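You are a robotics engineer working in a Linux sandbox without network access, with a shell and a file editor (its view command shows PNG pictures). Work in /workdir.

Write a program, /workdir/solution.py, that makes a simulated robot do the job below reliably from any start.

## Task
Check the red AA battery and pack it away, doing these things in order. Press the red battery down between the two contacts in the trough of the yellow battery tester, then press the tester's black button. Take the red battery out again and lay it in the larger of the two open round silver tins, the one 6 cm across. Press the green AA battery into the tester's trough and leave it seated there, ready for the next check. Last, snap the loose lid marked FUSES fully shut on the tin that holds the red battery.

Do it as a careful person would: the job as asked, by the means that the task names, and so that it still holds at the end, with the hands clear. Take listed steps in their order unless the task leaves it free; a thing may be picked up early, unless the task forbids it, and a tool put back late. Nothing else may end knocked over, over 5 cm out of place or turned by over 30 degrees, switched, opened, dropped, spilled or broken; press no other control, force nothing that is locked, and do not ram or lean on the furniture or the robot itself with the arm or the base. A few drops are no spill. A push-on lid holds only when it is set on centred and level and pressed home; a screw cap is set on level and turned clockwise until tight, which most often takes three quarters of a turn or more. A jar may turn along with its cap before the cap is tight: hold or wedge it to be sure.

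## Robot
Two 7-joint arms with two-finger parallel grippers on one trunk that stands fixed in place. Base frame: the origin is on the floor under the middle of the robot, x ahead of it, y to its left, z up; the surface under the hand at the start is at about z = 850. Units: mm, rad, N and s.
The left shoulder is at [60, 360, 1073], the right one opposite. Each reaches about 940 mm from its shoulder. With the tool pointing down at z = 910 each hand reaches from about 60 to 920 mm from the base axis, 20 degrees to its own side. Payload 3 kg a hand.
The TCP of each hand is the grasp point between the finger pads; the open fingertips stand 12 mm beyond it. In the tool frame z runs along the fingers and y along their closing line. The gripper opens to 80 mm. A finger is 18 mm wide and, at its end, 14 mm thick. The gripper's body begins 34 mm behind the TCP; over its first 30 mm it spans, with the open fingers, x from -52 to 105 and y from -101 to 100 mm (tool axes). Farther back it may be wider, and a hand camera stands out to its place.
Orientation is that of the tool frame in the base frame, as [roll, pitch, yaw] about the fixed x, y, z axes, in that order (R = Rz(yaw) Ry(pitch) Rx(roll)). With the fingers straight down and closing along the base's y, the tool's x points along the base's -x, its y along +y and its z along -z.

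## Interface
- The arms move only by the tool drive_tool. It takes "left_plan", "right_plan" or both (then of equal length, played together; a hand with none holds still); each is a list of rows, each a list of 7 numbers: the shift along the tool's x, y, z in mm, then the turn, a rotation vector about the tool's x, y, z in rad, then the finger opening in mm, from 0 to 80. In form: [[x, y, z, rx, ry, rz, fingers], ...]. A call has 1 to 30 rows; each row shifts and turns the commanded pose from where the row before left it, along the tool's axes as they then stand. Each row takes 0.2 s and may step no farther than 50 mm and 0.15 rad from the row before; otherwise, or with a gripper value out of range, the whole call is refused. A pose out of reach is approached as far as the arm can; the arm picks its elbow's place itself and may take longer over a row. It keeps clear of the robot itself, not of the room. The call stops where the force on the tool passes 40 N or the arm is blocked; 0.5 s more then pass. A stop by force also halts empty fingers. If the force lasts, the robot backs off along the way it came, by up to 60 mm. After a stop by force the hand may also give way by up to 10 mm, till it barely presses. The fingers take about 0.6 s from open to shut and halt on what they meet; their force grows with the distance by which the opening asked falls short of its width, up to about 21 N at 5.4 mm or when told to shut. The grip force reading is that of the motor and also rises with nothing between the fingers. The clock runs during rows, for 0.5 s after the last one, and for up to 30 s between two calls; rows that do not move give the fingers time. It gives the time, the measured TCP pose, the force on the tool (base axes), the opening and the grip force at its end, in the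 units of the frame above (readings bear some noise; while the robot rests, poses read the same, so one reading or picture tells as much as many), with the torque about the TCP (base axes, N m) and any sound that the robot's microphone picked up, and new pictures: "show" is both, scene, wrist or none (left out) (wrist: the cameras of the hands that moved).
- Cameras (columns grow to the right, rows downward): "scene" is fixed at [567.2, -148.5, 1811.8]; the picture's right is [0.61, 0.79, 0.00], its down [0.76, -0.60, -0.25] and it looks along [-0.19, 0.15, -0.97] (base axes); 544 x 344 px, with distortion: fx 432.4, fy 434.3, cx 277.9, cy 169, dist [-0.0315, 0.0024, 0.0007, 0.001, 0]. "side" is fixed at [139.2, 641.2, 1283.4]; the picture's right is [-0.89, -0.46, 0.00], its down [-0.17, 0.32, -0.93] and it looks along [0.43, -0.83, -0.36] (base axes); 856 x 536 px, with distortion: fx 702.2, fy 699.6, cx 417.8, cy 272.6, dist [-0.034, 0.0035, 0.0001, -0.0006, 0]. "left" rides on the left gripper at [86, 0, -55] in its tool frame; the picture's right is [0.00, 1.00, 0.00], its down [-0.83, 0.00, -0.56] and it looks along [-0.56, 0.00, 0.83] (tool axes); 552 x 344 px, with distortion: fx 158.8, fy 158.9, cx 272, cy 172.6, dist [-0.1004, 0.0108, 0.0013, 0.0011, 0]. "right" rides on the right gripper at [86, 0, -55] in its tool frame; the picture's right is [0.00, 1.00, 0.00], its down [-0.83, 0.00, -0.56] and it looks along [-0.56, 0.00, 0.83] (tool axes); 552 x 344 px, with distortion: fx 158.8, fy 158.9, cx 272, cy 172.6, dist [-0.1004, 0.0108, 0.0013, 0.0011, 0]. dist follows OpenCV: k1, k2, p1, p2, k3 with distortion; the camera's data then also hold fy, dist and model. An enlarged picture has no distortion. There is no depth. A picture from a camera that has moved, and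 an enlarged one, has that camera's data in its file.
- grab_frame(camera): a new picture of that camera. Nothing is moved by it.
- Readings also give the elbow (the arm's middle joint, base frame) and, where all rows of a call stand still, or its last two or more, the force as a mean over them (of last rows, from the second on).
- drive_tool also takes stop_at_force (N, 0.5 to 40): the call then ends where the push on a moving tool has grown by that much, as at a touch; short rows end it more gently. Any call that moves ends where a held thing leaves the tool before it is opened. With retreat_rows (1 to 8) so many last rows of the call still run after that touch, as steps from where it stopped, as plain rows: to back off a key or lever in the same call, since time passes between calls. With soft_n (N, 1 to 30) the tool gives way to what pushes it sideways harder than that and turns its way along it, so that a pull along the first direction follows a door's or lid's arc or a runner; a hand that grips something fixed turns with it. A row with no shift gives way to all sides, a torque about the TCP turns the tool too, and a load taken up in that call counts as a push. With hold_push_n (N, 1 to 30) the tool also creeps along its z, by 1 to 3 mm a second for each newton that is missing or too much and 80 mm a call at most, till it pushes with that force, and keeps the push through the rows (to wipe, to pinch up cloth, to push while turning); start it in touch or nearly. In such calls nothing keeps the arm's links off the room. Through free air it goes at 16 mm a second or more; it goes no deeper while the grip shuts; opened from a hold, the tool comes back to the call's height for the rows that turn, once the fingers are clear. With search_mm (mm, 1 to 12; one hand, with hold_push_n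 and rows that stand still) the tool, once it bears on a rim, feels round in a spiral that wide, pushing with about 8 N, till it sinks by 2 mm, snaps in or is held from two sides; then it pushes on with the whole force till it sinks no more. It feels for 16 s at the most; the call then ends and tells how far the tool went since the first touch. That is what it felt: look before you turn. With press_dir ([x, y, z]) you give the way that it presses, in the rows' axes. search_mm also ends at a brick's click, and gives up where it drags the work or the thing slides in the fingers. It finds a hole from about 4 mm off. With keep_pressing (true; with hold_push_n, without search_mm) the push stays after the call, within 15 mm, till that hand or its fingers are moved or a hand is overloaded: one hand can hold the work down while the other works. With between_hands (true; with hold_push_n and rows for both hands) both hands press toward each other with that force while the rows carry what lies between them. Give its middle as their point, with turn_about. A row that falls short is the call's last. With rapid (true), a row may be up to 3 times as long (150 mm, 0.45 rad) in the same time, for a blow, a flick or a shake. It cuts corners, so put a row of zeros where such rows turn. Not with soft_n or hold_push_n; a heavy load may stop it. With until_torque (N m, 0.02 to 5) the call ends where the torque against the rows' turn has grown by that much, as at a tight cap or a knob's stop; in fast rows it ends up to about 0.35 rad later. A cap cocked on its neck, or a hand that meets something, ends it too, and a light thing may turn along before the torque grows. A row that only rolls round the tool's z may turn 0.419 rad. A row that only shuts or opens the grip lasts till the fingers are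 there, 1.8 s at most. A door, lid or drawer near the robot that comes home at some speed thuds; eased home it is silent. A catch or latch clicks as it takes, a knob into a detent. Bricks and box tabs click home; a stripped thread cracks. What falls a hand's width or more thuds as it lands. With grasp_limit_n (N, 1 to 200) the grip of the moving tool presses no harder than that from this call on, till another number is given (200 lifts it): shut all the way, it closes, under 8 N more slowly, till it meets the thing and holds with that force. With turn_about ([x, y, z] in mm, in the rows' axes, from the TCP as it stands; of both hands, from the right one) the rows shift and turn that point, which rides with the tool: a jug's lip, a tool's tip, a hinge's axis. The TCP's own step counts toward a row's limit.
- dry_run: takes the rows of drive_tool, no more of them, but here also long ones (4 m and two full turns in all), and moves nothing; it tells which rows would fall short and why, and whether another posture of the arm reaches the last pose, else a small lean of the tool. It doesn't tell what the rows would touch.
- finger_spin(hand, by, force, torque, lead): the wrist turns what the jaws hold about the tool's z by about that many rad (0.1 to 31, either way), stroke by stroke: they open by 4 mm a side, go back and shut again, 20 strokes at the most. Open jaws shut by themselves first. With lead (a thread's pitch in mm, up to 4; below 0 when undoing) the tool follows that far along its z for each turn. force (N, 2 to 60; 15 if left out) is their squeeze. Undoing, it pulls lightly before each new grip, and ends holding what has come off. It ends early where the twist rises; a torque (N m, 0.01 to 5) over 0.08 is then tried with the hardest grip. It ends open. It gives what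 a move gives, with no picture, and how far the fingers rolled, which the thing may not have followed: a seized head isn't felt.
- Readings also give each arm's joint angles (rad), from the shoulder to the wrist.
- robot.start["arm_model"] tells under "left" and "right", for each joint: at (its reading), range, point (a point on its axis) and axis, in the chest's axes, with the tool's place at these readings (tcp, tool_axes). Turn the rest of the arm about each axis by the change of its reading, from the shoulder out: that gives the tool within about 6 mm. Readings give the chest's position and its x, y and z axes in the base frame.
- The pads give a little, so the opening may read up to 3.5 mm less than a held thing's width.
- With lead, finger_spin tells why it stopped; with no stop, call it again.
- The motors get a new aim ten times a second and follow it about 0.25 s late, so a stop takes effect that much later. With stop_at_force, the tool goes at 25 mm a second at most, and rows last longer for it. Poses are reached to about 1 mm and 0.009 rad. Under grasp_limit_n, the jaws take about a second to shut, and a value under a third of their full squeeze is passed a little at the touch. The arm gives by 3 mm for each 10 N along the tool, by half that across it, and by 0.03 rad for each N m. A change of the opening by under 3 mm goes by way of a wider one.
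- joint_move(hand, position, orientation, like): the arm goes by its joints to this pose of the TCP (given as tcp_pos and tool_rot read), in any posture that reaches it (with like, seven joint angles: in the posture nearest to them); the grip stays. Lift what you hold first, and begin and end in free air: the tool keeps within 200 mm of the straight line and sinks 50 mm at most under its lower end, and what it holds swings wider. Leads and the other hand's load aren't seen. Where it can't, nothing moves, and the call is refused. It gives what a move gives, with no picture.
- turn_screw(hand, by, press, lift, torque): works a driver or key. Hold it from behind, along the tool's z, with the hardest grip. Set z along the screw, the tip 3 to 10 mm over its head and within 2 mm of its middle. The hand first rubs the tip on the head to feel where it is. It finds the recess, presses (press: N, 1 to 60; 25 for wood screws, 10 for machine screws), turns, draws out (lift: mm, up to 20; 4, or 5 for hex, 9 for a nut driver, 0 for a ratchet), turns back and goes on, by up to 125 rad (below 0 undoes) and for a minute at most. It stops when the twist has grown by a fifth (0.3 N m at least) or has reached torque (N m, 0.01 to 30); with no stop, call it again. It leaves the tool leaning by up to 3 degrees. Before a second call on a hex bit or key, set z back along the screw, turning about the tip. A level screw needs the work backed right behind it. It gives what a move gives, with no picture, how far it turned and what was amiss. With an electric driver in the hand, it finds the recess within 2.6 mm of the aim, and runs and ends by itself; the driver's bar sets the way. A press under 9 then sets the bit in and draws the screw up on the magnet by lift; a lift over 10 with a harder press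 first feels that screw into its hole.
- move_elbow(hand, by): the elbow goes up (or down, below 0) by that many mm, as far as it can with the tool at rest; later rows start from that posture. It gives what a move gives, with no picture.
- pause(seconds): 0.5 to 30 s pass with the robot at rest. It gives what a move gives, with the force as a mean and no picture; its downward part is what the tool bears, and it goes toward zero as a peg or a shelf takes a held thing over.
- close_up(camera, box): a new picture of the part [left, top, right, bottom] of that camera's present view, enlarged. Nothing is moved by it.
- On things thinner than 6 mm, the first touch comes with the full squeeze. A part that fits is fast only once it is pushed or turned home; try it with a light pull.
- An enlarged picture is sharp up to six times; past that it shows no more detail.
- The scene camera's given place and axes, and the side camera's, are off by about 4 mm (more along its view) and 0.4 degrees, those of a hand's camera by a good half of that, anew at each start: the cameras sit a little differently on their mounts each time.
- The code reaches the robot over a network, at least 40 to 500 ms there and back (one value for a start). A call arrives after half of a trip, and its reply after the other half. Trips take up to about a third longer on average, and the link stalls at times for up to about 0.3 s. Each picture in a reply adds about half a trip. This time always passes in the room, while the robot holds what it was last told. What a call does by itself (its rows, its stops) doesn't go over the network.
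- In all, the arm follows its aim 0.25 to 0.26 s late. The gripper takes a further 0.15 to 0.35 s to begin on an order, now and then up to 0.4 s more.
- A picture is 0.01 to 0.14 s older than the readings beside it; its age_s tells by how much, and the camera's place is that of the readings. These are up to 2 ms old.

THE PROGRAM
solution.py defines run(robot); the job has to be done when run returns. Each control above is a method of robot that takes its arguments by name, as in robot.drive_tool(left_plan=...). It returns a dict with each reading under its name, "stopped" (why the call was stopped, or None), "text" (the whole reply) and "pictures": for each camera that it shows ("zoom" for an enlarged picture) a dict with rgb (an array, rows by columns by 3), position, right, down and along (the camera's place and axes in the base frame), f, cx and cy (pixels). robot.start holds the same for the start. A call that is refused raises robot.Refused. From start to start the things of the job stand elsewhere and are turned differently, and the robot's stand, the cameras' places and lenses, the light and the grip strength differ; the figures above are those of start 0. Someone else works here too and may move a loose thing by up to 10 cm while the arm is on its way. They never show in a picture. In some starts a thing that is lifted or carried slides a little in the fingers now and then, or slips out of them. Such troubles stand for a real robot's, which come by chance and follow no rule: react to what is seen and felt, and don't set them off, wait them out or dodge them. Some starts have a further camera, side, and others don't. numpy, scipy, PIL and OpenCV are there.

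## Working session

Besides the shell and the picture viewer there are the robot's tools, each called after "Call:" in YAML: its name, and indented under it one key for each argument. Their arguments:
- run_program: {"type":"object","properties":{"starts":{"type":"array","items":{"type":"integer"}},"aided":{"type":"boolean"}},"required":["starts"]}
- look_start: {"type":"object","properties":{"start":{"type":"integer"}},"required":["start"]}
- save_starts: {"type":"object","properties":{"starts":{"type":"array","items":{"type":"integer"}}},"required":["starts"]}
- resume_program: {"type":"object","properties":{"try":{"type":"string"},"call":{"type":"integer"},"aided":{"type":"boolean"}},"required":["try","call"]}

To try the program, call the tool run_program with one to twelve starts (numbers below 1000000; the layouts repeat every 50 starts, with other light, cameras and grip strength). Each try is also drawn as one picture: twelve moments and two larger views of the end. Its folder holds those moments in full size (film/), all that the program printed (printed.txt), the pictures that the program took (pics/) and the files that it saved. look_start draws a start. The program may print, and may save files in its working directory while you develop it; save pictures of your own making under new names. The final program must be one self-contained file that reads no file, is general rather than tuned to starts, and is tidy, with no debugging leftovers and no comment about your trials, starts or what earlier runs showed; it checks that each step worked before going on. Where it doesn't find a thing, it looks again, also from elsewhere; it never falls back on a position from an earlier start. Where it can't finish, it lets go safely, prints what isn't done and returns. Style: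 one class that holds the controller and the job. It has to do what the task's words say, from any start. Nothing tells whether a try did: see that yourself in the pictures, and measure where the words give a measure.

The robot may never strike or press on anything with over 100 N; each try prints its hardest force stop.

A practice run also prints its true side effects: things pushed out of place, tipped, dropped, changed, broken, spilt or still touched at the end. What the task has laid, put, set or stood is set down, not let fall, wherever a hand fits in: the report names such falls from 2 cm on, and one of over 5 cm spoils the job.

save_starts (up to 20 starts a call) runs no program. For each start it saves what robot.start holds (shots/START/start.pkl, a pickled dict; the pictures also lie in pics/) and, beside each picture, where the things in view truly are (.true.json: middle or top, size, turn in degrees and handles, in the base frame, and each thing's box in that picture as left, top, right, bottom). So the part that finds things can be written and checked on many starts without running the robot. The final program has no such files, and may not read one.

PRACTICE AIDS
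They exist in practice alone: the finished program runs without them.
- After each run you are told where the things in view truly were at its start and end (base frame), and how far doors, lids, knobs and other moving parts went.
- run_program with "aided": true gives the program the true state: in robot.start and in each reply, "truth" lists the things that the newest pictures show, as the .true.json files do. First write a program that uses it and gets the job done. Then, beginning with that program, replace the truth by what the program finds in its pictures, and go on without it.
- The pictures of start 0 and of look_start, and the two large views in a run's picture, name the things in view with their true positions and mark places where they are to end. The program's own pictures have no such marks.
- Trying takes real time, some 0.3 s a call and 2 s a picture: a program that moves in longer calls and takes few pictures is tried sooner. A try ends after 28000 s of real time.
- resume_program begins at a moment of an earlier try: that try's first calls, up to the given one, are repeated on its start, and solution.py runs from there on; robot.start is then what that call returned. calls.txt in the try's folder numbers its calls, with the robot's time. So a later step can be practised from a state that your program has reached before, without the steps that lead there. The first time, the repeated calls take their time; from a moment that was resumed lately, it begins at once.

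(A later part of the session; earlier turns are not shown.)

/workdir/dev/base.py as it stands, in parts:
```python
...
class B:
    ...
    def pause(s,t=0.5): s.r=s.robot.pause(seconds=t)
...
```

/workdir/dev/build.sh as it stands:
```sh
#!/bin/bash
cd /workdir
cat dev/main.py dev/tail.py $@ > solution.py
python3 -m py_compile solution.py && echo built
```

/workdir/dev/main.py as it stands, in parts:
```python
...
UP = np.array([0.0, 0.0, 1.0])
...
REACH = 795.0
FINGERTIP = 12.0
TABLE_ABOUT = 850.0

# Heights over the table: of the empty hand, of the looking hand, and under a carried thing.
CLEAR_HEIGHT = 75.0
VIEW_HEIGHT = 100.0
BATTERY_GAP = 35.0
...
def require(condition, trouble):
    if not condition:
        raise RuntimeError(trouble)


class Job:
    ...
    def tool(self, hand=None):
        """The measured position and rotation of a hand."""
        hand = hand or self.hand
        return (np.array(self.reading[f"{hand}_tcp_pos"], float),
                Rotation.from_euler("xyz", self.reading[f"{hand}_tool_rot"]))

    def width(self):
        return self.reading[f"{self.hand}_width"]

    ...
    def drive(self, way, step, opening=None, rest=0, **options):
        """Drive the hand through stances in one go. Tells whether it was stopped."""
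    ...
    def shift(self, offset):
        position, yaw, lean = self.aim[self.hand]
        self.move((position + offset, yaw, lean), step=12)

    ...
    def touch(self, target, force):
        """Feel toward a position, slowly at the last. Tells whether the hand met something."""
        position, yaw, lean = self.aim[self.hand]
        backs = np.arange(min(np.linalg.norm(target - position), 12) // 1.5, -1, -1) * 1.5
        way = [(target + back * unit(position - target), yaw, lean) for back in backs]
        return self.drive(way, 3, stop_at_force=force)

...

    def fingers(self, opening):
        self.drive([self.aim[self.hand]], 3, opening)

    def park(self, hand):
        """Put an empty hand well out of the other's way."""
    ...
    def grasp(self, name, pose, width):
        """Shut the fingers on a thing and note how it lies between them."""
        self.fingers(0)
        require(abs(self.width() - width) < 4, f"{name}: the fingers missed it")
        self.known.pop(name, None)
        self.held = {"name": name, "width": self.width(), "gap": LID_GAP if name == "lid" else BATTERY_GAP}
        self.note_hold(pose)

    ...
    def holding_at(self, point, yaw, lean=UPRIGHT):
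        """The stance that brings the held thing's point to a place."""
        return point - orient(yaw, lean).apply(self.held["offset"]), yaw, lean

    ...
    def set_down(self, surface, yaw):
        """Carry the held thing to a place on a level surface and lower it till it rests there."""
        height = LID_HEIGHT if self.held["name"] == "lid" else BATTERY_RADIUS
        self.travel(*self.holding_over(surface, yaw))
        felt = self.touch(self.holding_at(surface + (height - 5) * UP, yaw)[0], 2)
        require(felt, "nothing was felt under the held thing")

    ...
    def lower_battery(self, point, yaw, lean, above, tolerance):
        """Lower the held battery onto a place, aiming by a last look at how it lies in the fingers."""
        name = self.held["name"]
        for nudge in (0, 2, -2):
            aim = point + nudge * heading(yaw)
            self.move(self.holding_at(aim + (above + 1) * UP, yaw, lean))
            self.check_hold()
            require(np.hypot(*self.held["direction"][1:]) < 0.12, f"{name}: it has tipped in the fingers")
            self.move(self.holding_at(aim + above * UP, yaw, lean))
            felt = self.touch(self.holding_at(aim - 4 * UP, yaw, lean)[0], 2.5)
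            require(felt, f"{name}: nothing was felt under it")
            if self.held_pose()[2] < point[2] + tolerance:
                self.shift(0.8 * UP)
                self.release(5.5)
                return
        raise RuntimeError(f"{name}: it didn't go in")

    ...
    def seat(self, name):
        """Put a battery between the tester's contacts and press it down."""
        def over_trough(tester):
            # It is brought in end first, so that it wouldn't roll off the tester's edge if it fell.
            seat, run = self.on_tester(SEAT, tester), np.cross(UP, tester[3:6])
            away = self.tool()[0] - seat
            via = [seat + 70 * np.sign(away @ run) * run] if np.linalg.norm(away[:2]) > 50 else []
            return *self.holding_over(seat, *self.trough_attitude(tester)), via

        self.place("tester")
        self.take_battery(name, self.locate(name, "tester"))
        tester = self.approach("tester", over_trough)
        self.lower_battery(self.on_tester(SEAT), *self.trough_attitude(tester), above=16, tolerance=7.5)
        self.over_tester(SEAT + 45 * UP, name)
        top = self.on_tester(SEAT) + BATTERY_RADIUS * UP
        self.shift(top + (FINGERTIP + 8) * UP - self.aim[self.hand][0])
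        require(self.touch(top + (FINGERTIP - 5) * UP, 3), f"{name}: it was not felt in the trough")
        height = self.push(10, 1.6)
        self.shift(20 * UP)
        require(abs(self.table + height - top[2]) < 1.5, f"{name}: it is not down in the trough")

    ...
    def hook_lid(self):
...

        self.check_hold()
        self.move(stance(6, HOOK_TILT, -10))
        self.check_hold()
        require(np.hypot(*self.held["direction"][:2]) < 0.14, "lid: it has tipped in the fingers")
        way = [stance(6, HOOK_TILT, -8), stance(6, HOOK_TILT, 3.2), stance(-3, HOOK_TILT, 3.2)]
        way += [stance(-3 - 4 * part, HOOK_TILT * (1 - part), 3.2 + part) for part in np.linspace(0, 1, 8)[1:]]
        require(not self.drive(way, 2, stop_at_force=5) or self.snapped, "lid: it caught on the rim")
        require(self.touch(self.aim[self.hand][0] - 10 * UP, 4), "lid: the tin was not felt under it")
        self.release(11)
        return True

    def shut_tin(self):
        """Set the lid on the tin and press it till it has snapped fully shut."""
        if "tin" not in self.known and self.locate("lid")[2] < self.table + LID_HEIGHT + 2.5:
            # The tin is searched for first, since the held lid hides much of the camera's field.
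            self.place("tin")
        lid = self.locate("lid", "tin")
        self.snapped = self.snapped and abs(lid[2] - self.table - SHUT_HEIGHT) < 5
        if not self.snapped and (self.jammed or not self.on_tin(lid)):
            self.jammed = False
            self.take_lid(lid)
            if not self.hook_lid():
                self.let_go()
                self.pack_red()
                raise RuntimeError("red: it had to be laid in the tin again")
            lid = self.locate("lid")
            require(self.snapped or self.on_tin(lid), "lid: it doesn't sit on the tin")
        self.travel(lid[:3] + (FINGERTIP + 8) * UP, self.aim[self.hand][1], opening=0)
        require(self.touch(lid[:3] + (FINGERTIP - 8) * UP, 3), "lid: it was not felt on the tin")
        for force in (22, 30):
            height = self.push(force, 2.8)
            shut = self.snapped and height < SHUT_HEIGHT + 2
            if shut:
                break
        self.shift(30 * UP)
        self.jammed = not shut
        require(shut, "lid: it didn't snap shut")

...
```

```bash
cd /workdir && for r in $(ls -d runs/02[5-9]_* runs/03[0-15]_*); do [ -f $r/log.txt ] && grep -B1 -h "grasp>fingers" $r/log.txt | grep -v "^--" | paste - - | sed "s|^|$r |"; done > /tmp/grasps.txt; wc -l /tmp/grasps.txt; grep -c TOUCH /tmp/grasps.txt; grep TOUCH /tmp/grasps.txt | sed -E 's/ +/ /g' | cut -c1-330 | head -70
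```

```text
215 /tmp/grasps.txt
40
runs/025_start12 125 t194.1 r once>take_lid>touch>drive rows21 [631.0, -213.4, 862.4] F [-0.2, 0.2, 0.7] w 80.0 TOUCH 21	126 t195.8 r once>take_lid>grasp>fingers>drive rows1 [631.0, -213.4, 862.3] F [-0.9, -0.1, 0.3] w 62.4 
runs/026_start21 73 t114.5 l pack_red>take_battery>touch>drive rows19 [558.2, 22.1, 881.0] F [-0.6, 0.7, -0.6] w 23.2 TOUCH 18	 74 t115.7 l pack_red>take_battery>grasp>fingers>drive rows1 [558.2, 22.1, 881.0] F [0.2, 0.1, -0.9] w 12.9 
runs/026_start28 83 t126.6 r pack_red>take_battery>touch>drive rows19 [609.9, 21.7, 881.0] F [0.4, -0.9, 0.1] w 22.7 TOUCH 17	 84 t128.0 r pack_red>take_battery>grasp>fingers>drive rows1 [610.0, 21.7, 881.0] F [0.4, 0.4, -0.8] w 13.2 
runs/026_start54 73 t103.5 l pack_red>take_battery>touch>drive rows19 [559.5, 71.7, 881.0] F [-0.3, 0.4, 1.4] w 23.4 TOUCH 18	 74 t104.8 l pack_red>take_battery>grasp>fingers>drive rows1 [559.9, 72.7, 881.0] F [-0.7, 0.7, 0.2] w 13.2 
runs/026_start67 83 t109.4 r pack_red>take_battery>touch>drive rows19 [659.4, 71.7, 881.4] F [-0.1, 0.8, -1.0] w 23.6 TOUCH 17	 84 t110.5 r pack_red>take_battery>grasp>fingers>drive rows1 [659.4, 71.7, 881.3] F [-0.2, 0.6, 0.4] w 12.9 
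runs/027_start109 95 t126.3 r pack_red>take_battery>touch>drive rows19 [606.2, 21.6, 880.2] F [1.3, -0.7, 1.0] w 22.8 TOUCH 18	 96 t127.5 r pack_red>take_battery>grasp>fingers>drive rows1 [606.3, 21.9, 880.8] F [1.1, 0.3, 2.4] w 13.2 
runs/027_start25 76 t101.5 l pack_red>take_battery>touch>drive rows19 [606.8, 122.7, 880.8] F [-0.4, 0.7, -0.7] w 23.3 TOUCH 19	 77 t102.7 l pack_red>take_battery>grasp>fingers>drive rows1 [606.8, 122.7, 880.7] F [-0.7, 0.3, 0.2] w 13.3 
runs/027_start75 84 t106.0 l pack_red>take_battery>touch>drive rows19 [609.0, 120.7, 881.2] F [0.5, -0.8, 0.8] w 23.0 TOUCH 18	 85 t107.1 l pack_red>take_battery>grasp>fingers>drive rows1 [609.1, 120.7, 881.2] F [0.2, 1.1, 0.9] w 13.0 
runs/028_start152 64 t108.0 l pack_red>take_battery>touch>drive rows19 [659.0, 21.0, 881.0] F [-0.6, 0.0, 0.3] w 22.9 TOUCH 18	 65 t109.5 l pack_red>take_battery>grasp>fingers>drive rows1 [658.6, 21.4, 881.0] F [0.1, -0.7, -0.8] w 12.9 
runs/028_start152 92 t152.7 l seat>take_battery>touch>drive rows19 [583.4, -45.0, 862.3] F [-0.4, -0.9, 0.7] w 24.7 TOUCH 19	 93 t154.3 l seat>take_battery>grasp>fingers>drive rows1 [583.4, -45.1, 862.4] F [-0.2, -0.1, 0.2] w 13.4 
runs/028_start156 65 t96.3 l pack_red>take_battery>touch>drive rows19 [607.6, 20.9, 880.9] F [-0.4, -0.1, 0.5] w 22.9 TOUCH 19	 66 t97.6 l pack_red>take_battery>grasp>fingers>drive rows1 [607.6, 20.9, 880.9] F [0.2, 0.4, 0.2] w 12.9 
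runs/028_start161 72 t92.9 l pack_red>take_battery>touch>drive rows19 [557.6, 71.1, 880.8] F [0.0, -0.3, -0.2] w 22.6 TOUCH 18	 73 t94.0 l pack_red>take_battery>grasp>fingers>drive rows1 [557.7, 71.2, 880.8] F [0.0, 1.0, 0.8] w 13.2 
runs/028_start163 64 t89.2 l pack_red>take_battery>touch>drive rows19 [607.8, 121.7, 880.8] F [-0.3, -0.2, 1.2] w 22.8 TOUCH 19	 65 t90.4 l pack_red>take_battery>grasp>fingers>drive rows1 [607.8, 121.6, 880.7] F [0.8, 0.3, -0.4] w 13.3 
runs/028_start164 67 t111.7 l pack_red>take_battery>touch>drive rows19 [608.9, 21.7, 881.1] F [-1.3, -0.2, 1.1] w 23.3 TOUCH 17	 68 t113.3 l pack_red>take_battery>grasp>fingers>drive rows1 [609.1, 21.5, 881.1] F [-0.3, -0.3, 0.3] w 12.5 
runs/028_start166 64 t83.6 l pack_red>take_battery>touch>drive rows19 [608.2, 23.8, 880.8] F [-1.0, -0.2, -0.1] w 23.0 TOUCH 18	 65 t84.8 l pack_red>take_battery>grasp>fingers>drive rows1 [608.2, 23.8, 880.7] F [-0.2, 0.3, 0.5] w 12.9 
runs/028_start167 73 t112.7 r pack_red>take_battery>touch>drive rows19 [658.6, 71.6, 880.9] F [-1.2, 0.2, 0.9] w 23.7 TOUCH 18	 74 t114.0 r pack_red>take_battery>grasp>fingers>drive rows1 [658.6, 71.5, 880.9] F [0.1, 1.1, -0.3] w 13.1 
runs/028_start168 74 t106.1 r pack_red>take_battery>touch>drive rows19 [606.6, 120.9, 880.6] F [-0.2, -0.1, 0.0] w 23.1 TOUCH 18	 75 t107.3 r pack_red>take_battery>grasp>fingers>drive rows1 [606.7, 121.9, 880.7] F [0.0, -0.3, -0.2] w 12.8 
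runs/028_start169 75 t101.9 r pack_red>take_battery>touch>drive rows20 [558.0, 21.5, 880.6] F [0.1, 0.0, -0.6] w 23.0 TOUCH 19	 76 t102.9 r pack_red>take_battery>grasp>fingers>drive rows1 [556.9, 20.8, 880.7] F [-0.3, -0.3, -0.2] w 12.7 
runs/028_start170 64 t86.5 l pack_red>take_battery>touch>drive rows19 [609.4, 73.1, 880.8] F [-0.5, 0.1, 0.0] w 22.6 TOUCH 17	 65 t87.7 l pack_red>take_battery>grasp>fingers>drive rows1 [609.4, 73.2, 880.8] F [-0.2, 0.0, 0.6] w 13.1 
runs/028_start173 75 t105.8 l pack_red>take_battery>touch>drive rows19 [607.5, 121.4, 880.9] F [0.8, -0.3, -0.3] w 22.5 TOUCH 18	 76 t107.1 l pack_red>take_battery>grasp>fingers>drive rows1 [607.6, 121.4, 880.8] F [0.6, -0.4, -0.5] w 12.5 
runs/028_start179 73 t105.1 r pack_red>take_battery>touch>drive rows19 [659.9, 121.5, 881.2] F [-1.1, 0.5, 0.4] w 22.7 TOUCH 18	 74 t106.3 r pack_red>take_battery>grasp>fingers>drive rows1 [659.9, 121.5, 881.0] F [0.2, 0.4, 0.1] w 12.9 
runs/029_start200 72 t126.8 l pack_red>take_battery>touch>drive rows20 [607.3, 122.7, 880.7] F [-0.4, 0.3, 0.0] w 22.8 TOUCH 19	 73 t128.3 l pack_red>take_battery>grasp>fingers>drive rows1 [607.3, 122.6, 880.7] F [0.0, -0.3, -0.2] w 13.2 
runs/029_start201 83 t107.9 r pack_red>take_battery>touch>drive rows19 [608.3, 70.6, 881.0] F [0.1, -0.4, -0.2] w 23.0 TOUCH 18	 84 t109.1 r pack_red>take_battery>grasp>fingers>drive rows1 [608.3, 70.6, 880.9] F [0.6, 0.0, -0.2] w 12.9 
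runs/029_start203 92 t123.2 r pack_red>take_battery>touch>drive rows19 [659.3, 73.2, 881.4] F [0.1, 0.1, -0.4] w 23.5 TOUCH 17	 93 t124.4 r pack_red>take_battery>grasp>fingers>drive rows1 [659.3, 73.2, 881.4] F [-0.8, -0.2, -0.1] w 13.0 
runs/029_start204 74 t119.5 l pack_red>take_battery>touch>drive rows19 [559.8, 73.8, 881.7] F [0.0, 0.7, 0.8] w 23.5 TOUCH 18	 75 t120.7 l pack_red>take_battery>grasp>fingers>drive rows1 [559.7, 73.8, 881.7] F [-0.1, 1.3, -0.2] w 13.2 
runs/029_start205 86 t120.4 r pack_red>take_battery>touch>drive rows19 [606.0, 20.4, 880.9] F [-0.9, 0.0, 0.1] w 23.2 TOUCH 18	 87 t121.7 r pack_red>take_battery>grasp>fingers>drive rows1 [606.1, 20.3, 880.8] F [0.2, 0.0, 0.2] w 13.1 
runs/029_start205 115 t162.2 r seat>take_battery>touch>drive rows19 [555.0, -71.1, 862.2] F [0.1, -0.7, 0.0] w 24.8 TOUCH 19	116 t163.5 r seat>take_battery>grasp>fingers>drive rows1 [554.9, -71.1, 862.2] F [0.3, 0.6, 0.7] w 13.3 
runs/029_start207 72 t91.3 l pack_red>take_battery>touch>drive rows19 [607.4, 121.6, 880.9] F [0.1, 1.0, -0.4] w 22.7 TOUCH 18	 73 t92.5 l pack_red>take_battery>grasp>fingers>drive rows1 [606.1, 121.9, 881.0] F [0.3, 0.0, 0.2] w 12.8 
runs/029_start208 81 t117.0 r pack_red>take_battery>touch>drive rows19 [658.8, 122.2, 880.6] F [0.0, 0.3, 0.3] w 22.7 TOUCH 18	 82 t118.2 r pack_red>take_battery>grasp>fingers>drive rows1 [658.8, 122.1, 880.6] F [-0.3, -0.1, 0.3] w 12.9 
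runs/029_start212 102 t135.8 l pack_red>take_battery>touch>drive rows19 [656.9, 70.4, 880.1] F [0.6, -0.1, 0.8] w 22.9 TOUCH 18	103 t137.2 l pack_red>take_battery>grasp>fingers>drive rows1 [656.8, 70.3, 880.3] F [-0.9, 0.4, 0.2] w 13.3 
runs/030_start215 109 t141.5 r spoiled>pack_red>take_battery>touch>drive rows19 [658.4, 71.2, 881.1] F [0.1, -1.7, -0.1] w 23.2 TOUCH 18	110 t142.8 r spoiled>pack_red>take_battery>grasp>fingers>drive rows1 [658.5, 71.2, 881.0] F [0.4, 0.1, 0.0] w 12.6 
runs/030_start222 118 t159.0 l spoiled>pack_red>take_battery>touch>drive rows19 [658.8, 21.1, 881.1] F [0.7, 0.1, 0.0] w 22.7 TOUCH 18	119 t160.1 l spoiled>pack_red>take_battery>grasp>fingers>drive rows1 [658.8, 21.2, 881.1] F [-0.5, -0.4, -0.2] w 12.8 
runs/030_start222 252 t349.7 r spoiled>shut_tin>take_lid>touch>drive rows21 [640.1, -260.0, 862.4] F [-0.8, -0.8, 0.2] w 80.0 TOUCH 21	253 t351.5 r spoiled>shut_tin>take_lid>grasp>fingers>drive rows1 [640.1, -259.7, 862.4] F [-0.6, 0.2, 0.1] w 62.7 
runs/030_start227 111 t153.8 l spoiled>pack_red>take_battery>touch>drive rows19 [557.3, 21.8, 880.8] F [0.2, -0.4, 0.3] w 22.8 TOUCH 18	112 t155.1 l spoiled>pack_red>take_battery>grasp>fingers>drive rows1 [557.3, 21.8, 880.9] F [0.9, 0.1, -0.4] w 13.3 
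runs/031_start222 102 t132.8 l spoiled>pack_red>take_battery>touch>drive rows19 [657.6, 20.4, 880.4] F [0.4, -0.8, 0.2] w 22.6 TOUCH 18	103 t134.1 l spoiled>pack_red>take_battery>grasp>fingers>drive rows1 [657.6, 20.3, 880.5] F [0.5, 0.4, 0.7] w 12.7 
runs/031_start227 110 t148.4 l spoiled>pack_red>take_battery>touch>drive rows19 [557.6, 21.4, 881.0] F [-1.2, -0.3, 0.5] w 23.0 TOUCH 17	111 t149.8 l spoiled>pack_red>take_battery>grasp>fingers>drive rows1 [557.7, 21.4, 880.9] F [-0.9, 0.1, -0.1] w 13.2 
runs/035_start40 73 t92.2 l pack_red>take_battery>touch>drive rows19 [607.5, 72.7, 880.9] F [-0.1, -0.8, -0.6] w 23.3 TOUCH 18	 74 t93.4 l pack_red>take_battery>grasp>fingers>drive rows1 [607.6, 72.6, 880.9] F [-0.3, 0.6, -0.3] w 12.6 
runs/035_start47 38 t63.1 l test_red>seat>take_battery>touch>drive rows19 [542.0, 355.1, 862.3] F [0.5, -0.4, 0.5] w 25.2 TOUCH 19	 39 t64.7 l test_red>seat>take_battery>grasp>fingers>drive rows1 [542.0, 355.1, 862.4] F [-0.1, 1.0, 0.2] w 13.2 
runs/035_start47 71 t122.0 l pack_red>take_battery>touch>drive rows19 [558.3, 120.2, 881.0] F [-1.2, 0.2, 0.5] w 22.6 TOUCH 18	 72 t123.7 l pack_red>take_battery>grasp>fingers>drive rows1 [557.3, 120.4, 880.9] F [-0.2, 0.1, 0.2] w 13.6 
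runs/035_start47 99 t173.3 l seat>take_battery>touch>drive rows19 [487.8, 29.2, 862.4] F [0.7, 0.4, 1.0] w 24.7 TOUCH 19	100 t174.9 l seat>take_battery>grasp>fingers>drive rows1 [487.9, 29.1, 862.4] F [-0.1, 0.4, 0.1] w 13.5 
```

```bash
cd /workdir && cat > solution.py <<'E'
def run(robot):
    print("\n".join(l for l in robot.start["text"].splitlines() if not l.startswith(("right_", "chest"))))
    r = robot.pause(seconds=1.0)
    print("\n".join(l for l in r["text"].splitlines() if l.startswith("left")))
E
for r in $(ls -d runs/02[5-9]_* runs/03[0-15]_*); do [ -f $r/log.txt ] && grep -h ">touch>drive\| [lr] touch>drive" $r/log.txt | sed "s|^|$r |"; done > /tmp/touch.txt
python3 - <<'E'
import re,collections
d=collections.defaultdict(collections.Counter)
for l in open('/tmp/touch.txt'):
    m=re.search(r' [lr] (\S+) rows(\d+).*?w [\d.]+ ?(TOUCH (\d+))?',l)
    ch=m.group(1).split('>')
    ch=[c for c in ch if c not in('spoiled','once','touch','drive')]
    key='>'.join(ch[-2:])
    d[key][ 'none' if not m.group(3) else int(m.group(2))-int(m.group(4))]+=1
for k,v in d.items(): print(k,sorted(v.items(),key=str))
E
```

```text
calibrate>feel_table [(2, 4), (3, 3), (4, 8), (5, 7), (6, 9), (7, 8)]
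take_lid [('none', 35), (0, 1)]
put_back>set_down [(0, 2), (1, 3), (2, 2), (3, 1), (8, 8), (9, 8)]
seat>take_battery [('none', 65), (0, 4), (10, 1), (3, 2), (4, 2), (5, 3)]
seat>lower_battery [(2, 7), (3, 17), (4, 27), (5, 17), (6, 2), (7, 1)]
test_red>seat [(0, 8), (1, 22), (2, 4)]
pack_red>take_battery [('none', 1), (0, 3), (1, 25), (2, 6)]
to_shelf>set_down [(0, 2), (1, 17), (2, 16)]
take_battery>grip_deeper [('none', 34)]
pack_red>lower_battery [(0, 16), (1, 18)]
seat [(0, 10), (1, 22), (2, 2)]
shut_tin>take_lid [('none', 39), (0, 1)]
shut_tin>hook_lid [(0, 12), (1, 14), (2, 3), (3, 3)]
shut_tin [(3, 5), (4, 10), (5, 9), (6, 1), (7, 2), (8, 5)]
take_battery>grasp_by_ends [('none', 1), (4, 4), (5, 3)]
```

Call:
resume_program:
  try: "034_start47"
  call: 84

```text
start 47: the program ran to its end; ended at 150 s after 1 calls; force stops 0; side effects: cell is still touched; picture: runs/038_start47/film.png
truly, at the start (base frame, mm): aa battery middle [543.0, 356.0, 857.0], turned -54.0 degrees; cell tester trough top [561.0, 120.0, 862.0], turned -90.0 degrees; cell tester test button middle [615.0, 89.0, 876.0], slid to -0.0 (shut 0.0, open 5.0); fuse tin middle [438.0, -77.0, 862.0], turned -119.0 degrees; aa battery middle [488.0, 30.0, 857.0], turned -146.0 degrees; fuse tin lid middle [540.0, -160.0, 856.0], turned -90.0 degrees; cell tester spring contact middle [561.0, 150.0, 869.0], slid to -0.0 (shut 0.0, open 1.0); cell tester middle [594.0, 120.0, 862.0], turned -90.0 degrees; pick-up magnet middle [690.0, -30.0, 872.0], turned -90.0 degrees; aa battery middle [687.0, 400.0, 857.0], turned -82.0 degrees; silver disc tin middle [787.0, -378.0, 871.0], turned -90.0 degrees; kitchen scale tare button middle [714.0, 45.0, 869.0], slid to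 -0.0 (shut 0.0, open 2.0); kitchen scale middle [800.0, 100.0, 859.0], turned -90.0 degrees
truly, at the end (base frame, mm): aa battery middle [437.0, -76.0, 861.0], turned -90.0 degrees; cell tester trough top [563.0, 120.0, 862.0], turned -91.0 degrees; cell tester test button middle [616.0, 89.0, 876.0], slid to -0.0 (shut 0.0, open 5.0); fuse tin middle [438.0, -77.0, 862.0], turned -119.0 degrees; aa battery middle [488.0, 30.0, 857.0], turned -146.0 degrees; fuse tin lid middle [540.0, -160.0, 856.0], turned -90.0 degrees; cell tester middle [595.0, 120.0, 862.0], turned -91.0 degrees; pick-up magnet middle [690.0, -30.0, 872.0], turned -90.0 degrees; cell tester spring contact middle [563.0, 150.0, 869.0], slid to -0.0 (shut 0.0, open 1.0); kitchen scale tare button middle [714.0, 45.0, 869.0], slid to -0.0 (shut 0.0, open 2.0); kitchen scale middle [800.0, 100.0, 859.0], turned -90.0 degrees; glass bowl middle [749.0, -584.0, 890.0], turned -90.0 degrees
truly, parts that move: cell tester test button slides from 0 (shut) to 5 (open) mm: -0 at the start, -0 to 5 on the way, -0 at the end; cell tester spring contact slides from 0 (shut) to 1 (open) mm: -0 at the start, -0 to 0.2 on the way, -0 at the end; kitchen scale tare button slides from 0 (shut) to 2 (open) mm: -0 at the start, -0 to -0 on the way, -0 at the end; top right parts cabinet drawer slides from 0 (shut) to 125 (open) mm: 0 at the start, 0 to 0 on the way, 0 at the end; middle right parts cabinet drawer slides from 0 (shut) to 125 (open) mm: 0 at the start, 0 to 0 on the way, 0 at the end
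time: 147.7
left_tcp_pos: [437.5, -76.8, 869.7]
left_tool_rot: [3.142, 0.002, 1.566]
left_force: [-1.4, 0.0, 0.6]
left_torque: [-0.01, -0.02, -0.01]
left_width: 13.5
left_grasp_force: 20.4
left_joint angles: [0.497, 0.407, 0.36, 2.119, -0.23, 0.651, -0.562]
left_elbow: [217.9, 240.3, 1333.1]
left joints allow a turn about the tool's z of: [3.491, -3.491]
left_tcp_pos: [437.6, -76.8, 869.6]
left_tool_rot: [3.142, 0.002, 1.566]
left_force: [0.1, 0.0, 0.7]
left_mean force: [-0.07, 0.0, 1.55]
left_torque: [-0.03, 0.0, -0.01]
left_width: 13.5
left_grasp_force: 20.2
left_joint angles: [0.497, 0.407, 0.36, 2.117, -0.23, 0.651, -0.562]
left_elbow: [217.9, 240.3, 1333.1]
```

```bash
cd /workdir && cp dev/main_v4.py solution.py && cmp solution.py dev/main.py && echo restored
```

```text
restored
```

```bash
cd /workdir && python3 - <<'E'
p='dev/main.py'
s=open(p).read()
def rep(a,b):
    global s
    assert s.count(a)==1,(a,s.count(a))
    s=s.replace(a,b)
rep('''FINGERTIP = 12.0
TABLE_ABOUT = 850.0
''','''FINGERTIP = 12.0
TABLE_ABOUT = 850.0

# How far past the expected contact the hand goes on feeling for it.
OVERTRAVEL = 8.0
''')
rep('''backs = np.arange(min(np.linalg.norm(target - position), 12) // 1.5, -1, -1) * 1.5''',
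    '''backs = np.arange(min(np.linalg.norm(target - position), 16.5) // 1.5, -1, -1) * 1.5''')
rep('''    def fingers(self, opening):
        self.drive([self.aim[self.hand]], 3, opening)
''','''    def fingers(self, opening):
        """Open or shut the fingers on the spot. Tells whether they were halted by a force stop."""
        return self.drive([self.aim[self.hand]], 3, opening)
''')
rep('''        self.fingers(0)
        require(abs(self.width() - width) < 4, f"{name}: the fingers missed it")
''','''        if self.tool()[0][2] < self.table + FINGERTIP + 0.6:
            # Fingertips that rest on the table would scrape over it as they shut.
            self.shift(1.5 * UP)
        opening = self.opening[self.hand]
        if self.fingers(0) or abs(self.width() - width) >= 4:
            self.fingers(opening)
            raise RuntimeError(f"{name}: the fingers missed it")
''')
rep('''surface + (height - 5) * UP''','''surface + (height - OVERTRAVEL) * UP''')
rep('''self.holding_at(aim - 4 * UP, yaw, lean)''','''self.holding_at(aim - OVERTRAVEL * UP, yaw, lean)''')
rep('''        require(self.touch(top + (FINGERTIP - 5) * UP, 3), f"{name}: it was not felt in the trough")''',
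    '''        require(self.touch(top + (FINGERTIP - OVERTRAVEL) * UP, 3), f"{name}: it was not felt in the trough")''')
rep('''        require(self.touch(self.aim[self.hand][0] - 10 * UP, 4), "lid: the tin was not felt under it")''',
    '''        felt = self.touch(self.aim[self.hand][0] - (5 + OVERTRAVEL) * UP, 4)
        require(felt, "lid: the tin was not felt under it")''')
rep('''        require(self.touch(lid[:3] + (FINGERTIP - 8) * UP, 3), "lid: it was not felt on the tin")''',
    '''        require(self.touch(lid[:3] + (FINGERTIP - OVERTRAVEL) * UP, 3), "lid: it was not felt on the tin")''')
open(p,'w').write(s)
E
diff dev/main_v4.py dev/main.py; awk '{ if (length($0)>m) m=length($0) } END {print m}' dev/main.py dev/main_v4.py; ls runs | sed 's/.*start//' | sort -nu | tr '\n' ' '; cat dev/faults4.py; dev/build.sh
```

```text
29a30,32
> # How far past the expected contact the hand goes on feeling for it.
> OVERTRAVEL = 8.0
> 
687c690
<         backs = np.arange(min(np.linalg.norm(target - position), 12) // 1.5, -1, -1) * 1.5
---
>         backs = np.arange(min(np.linalg.norm(target - position), 16.5) // 1.5, -1, -1) * 1.5
697c700,701
<         self.drive([self.aim[self.hand]], 3, opening)
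---
>         """Open or shut the fingers on the spot. Tells whether they were halted by a force stop."""
>         return self.drive([self.aim[self.hand]], 3, opening)
730,731c734,740
<         self.fingers(0)
<         require(abs(self.width() - width) < 4, f"{name}: the fingers missed it")
---
>         if self.tool()[0][2] < self.table + FINGERTIP + 0.6:
>             # Fingertips that rest on the table would scrape over it as they shut.
>             self.shift(1.5 * UP)
>         opening = self.opening[self.hand]
>         if self.fingers(0) or abs(self.width() - width) >= 4:
>             self.fingers(opening)
>             raise RuntimeError(f"{name}: the fingers missed it")
782c791
<         felt = self.touch(self.holding_at(surface + (height - 5) * UP, yaw)[0], 2)
---
>         felt = self.touch(self.holding_at(surface + (height - OVERTRAVEL) * UP, yaw)[0], 2)
907c916
<             felt = self.touch(self.holding_at(aim - 4 * UP, yaw, lean)[0], 2.5)
---
>             felt = self.touch(self.holding_at(aim - OVERTRAVEL * UP, yaw, lean)[0], 2.5)
938c947
<         require(self.touch(top + (FINGERTIP - 5) * UP, 3), f"{name}: it was not felt in the trough")
---
>         require(self.touch(top + (FINGERTIP - OVERTRAVEL) * UP, 3), f"{name}: it was not felt in the trough")
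1024c1033,1034
<         require(self.touch(self.aim[self.hand][0] - 10 * UP, 4), "lid: the tin was not felt under it")
---
>         felt = self.touch(self.aim[self.hand][0] - (5 + OVERTRAVEL) * UP, 4)
>         require(felt, "lid: the tin was not felt under it")
1045c1055
<         require(self.touch(lid[:3] + (FINGERTIP - 8) * UP, 3), "lid: it was not felt on the tin")
---
>         require(self.touch(lid[:3] + (FINGERTIP - OVERTRAVEL) * UP, 3), "lid: it was not felt on the tin")
112
0 1 2 3 4 5 6 7 8 9 10 11 12 13 14 15 16 17 18 19 20 21 22 23 24 25 26 27 28 29 30 31 32 33 34 35 36 37 38 39 40 41 42 43 44 45 46 47 48 49 54 55 57 58 59 60 67 75 109 152 156 161 163 164 166 167 168 169 170 173 179 200 201 203 204 205 207 208 212 215 222 227 

class Faulty(Logged):
    """Makes each step fail at once four times, so that everything is measured again."""
    def achieve(self, step):
        if step in (self.survey, self.withdraw):
            return super().achieve(step)
        count = [0]

        def spoiled():
            count[0] += 1
            require(count[0] > 4, "####")
            step()
        return super().achieve(spoiled)


def run(robot):
    job = Faulty(robot)
    try:
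        job.run()
    finally:
        import pickle
        pickle.dump(job.data, open("data.pkl", "wb"))
built
```

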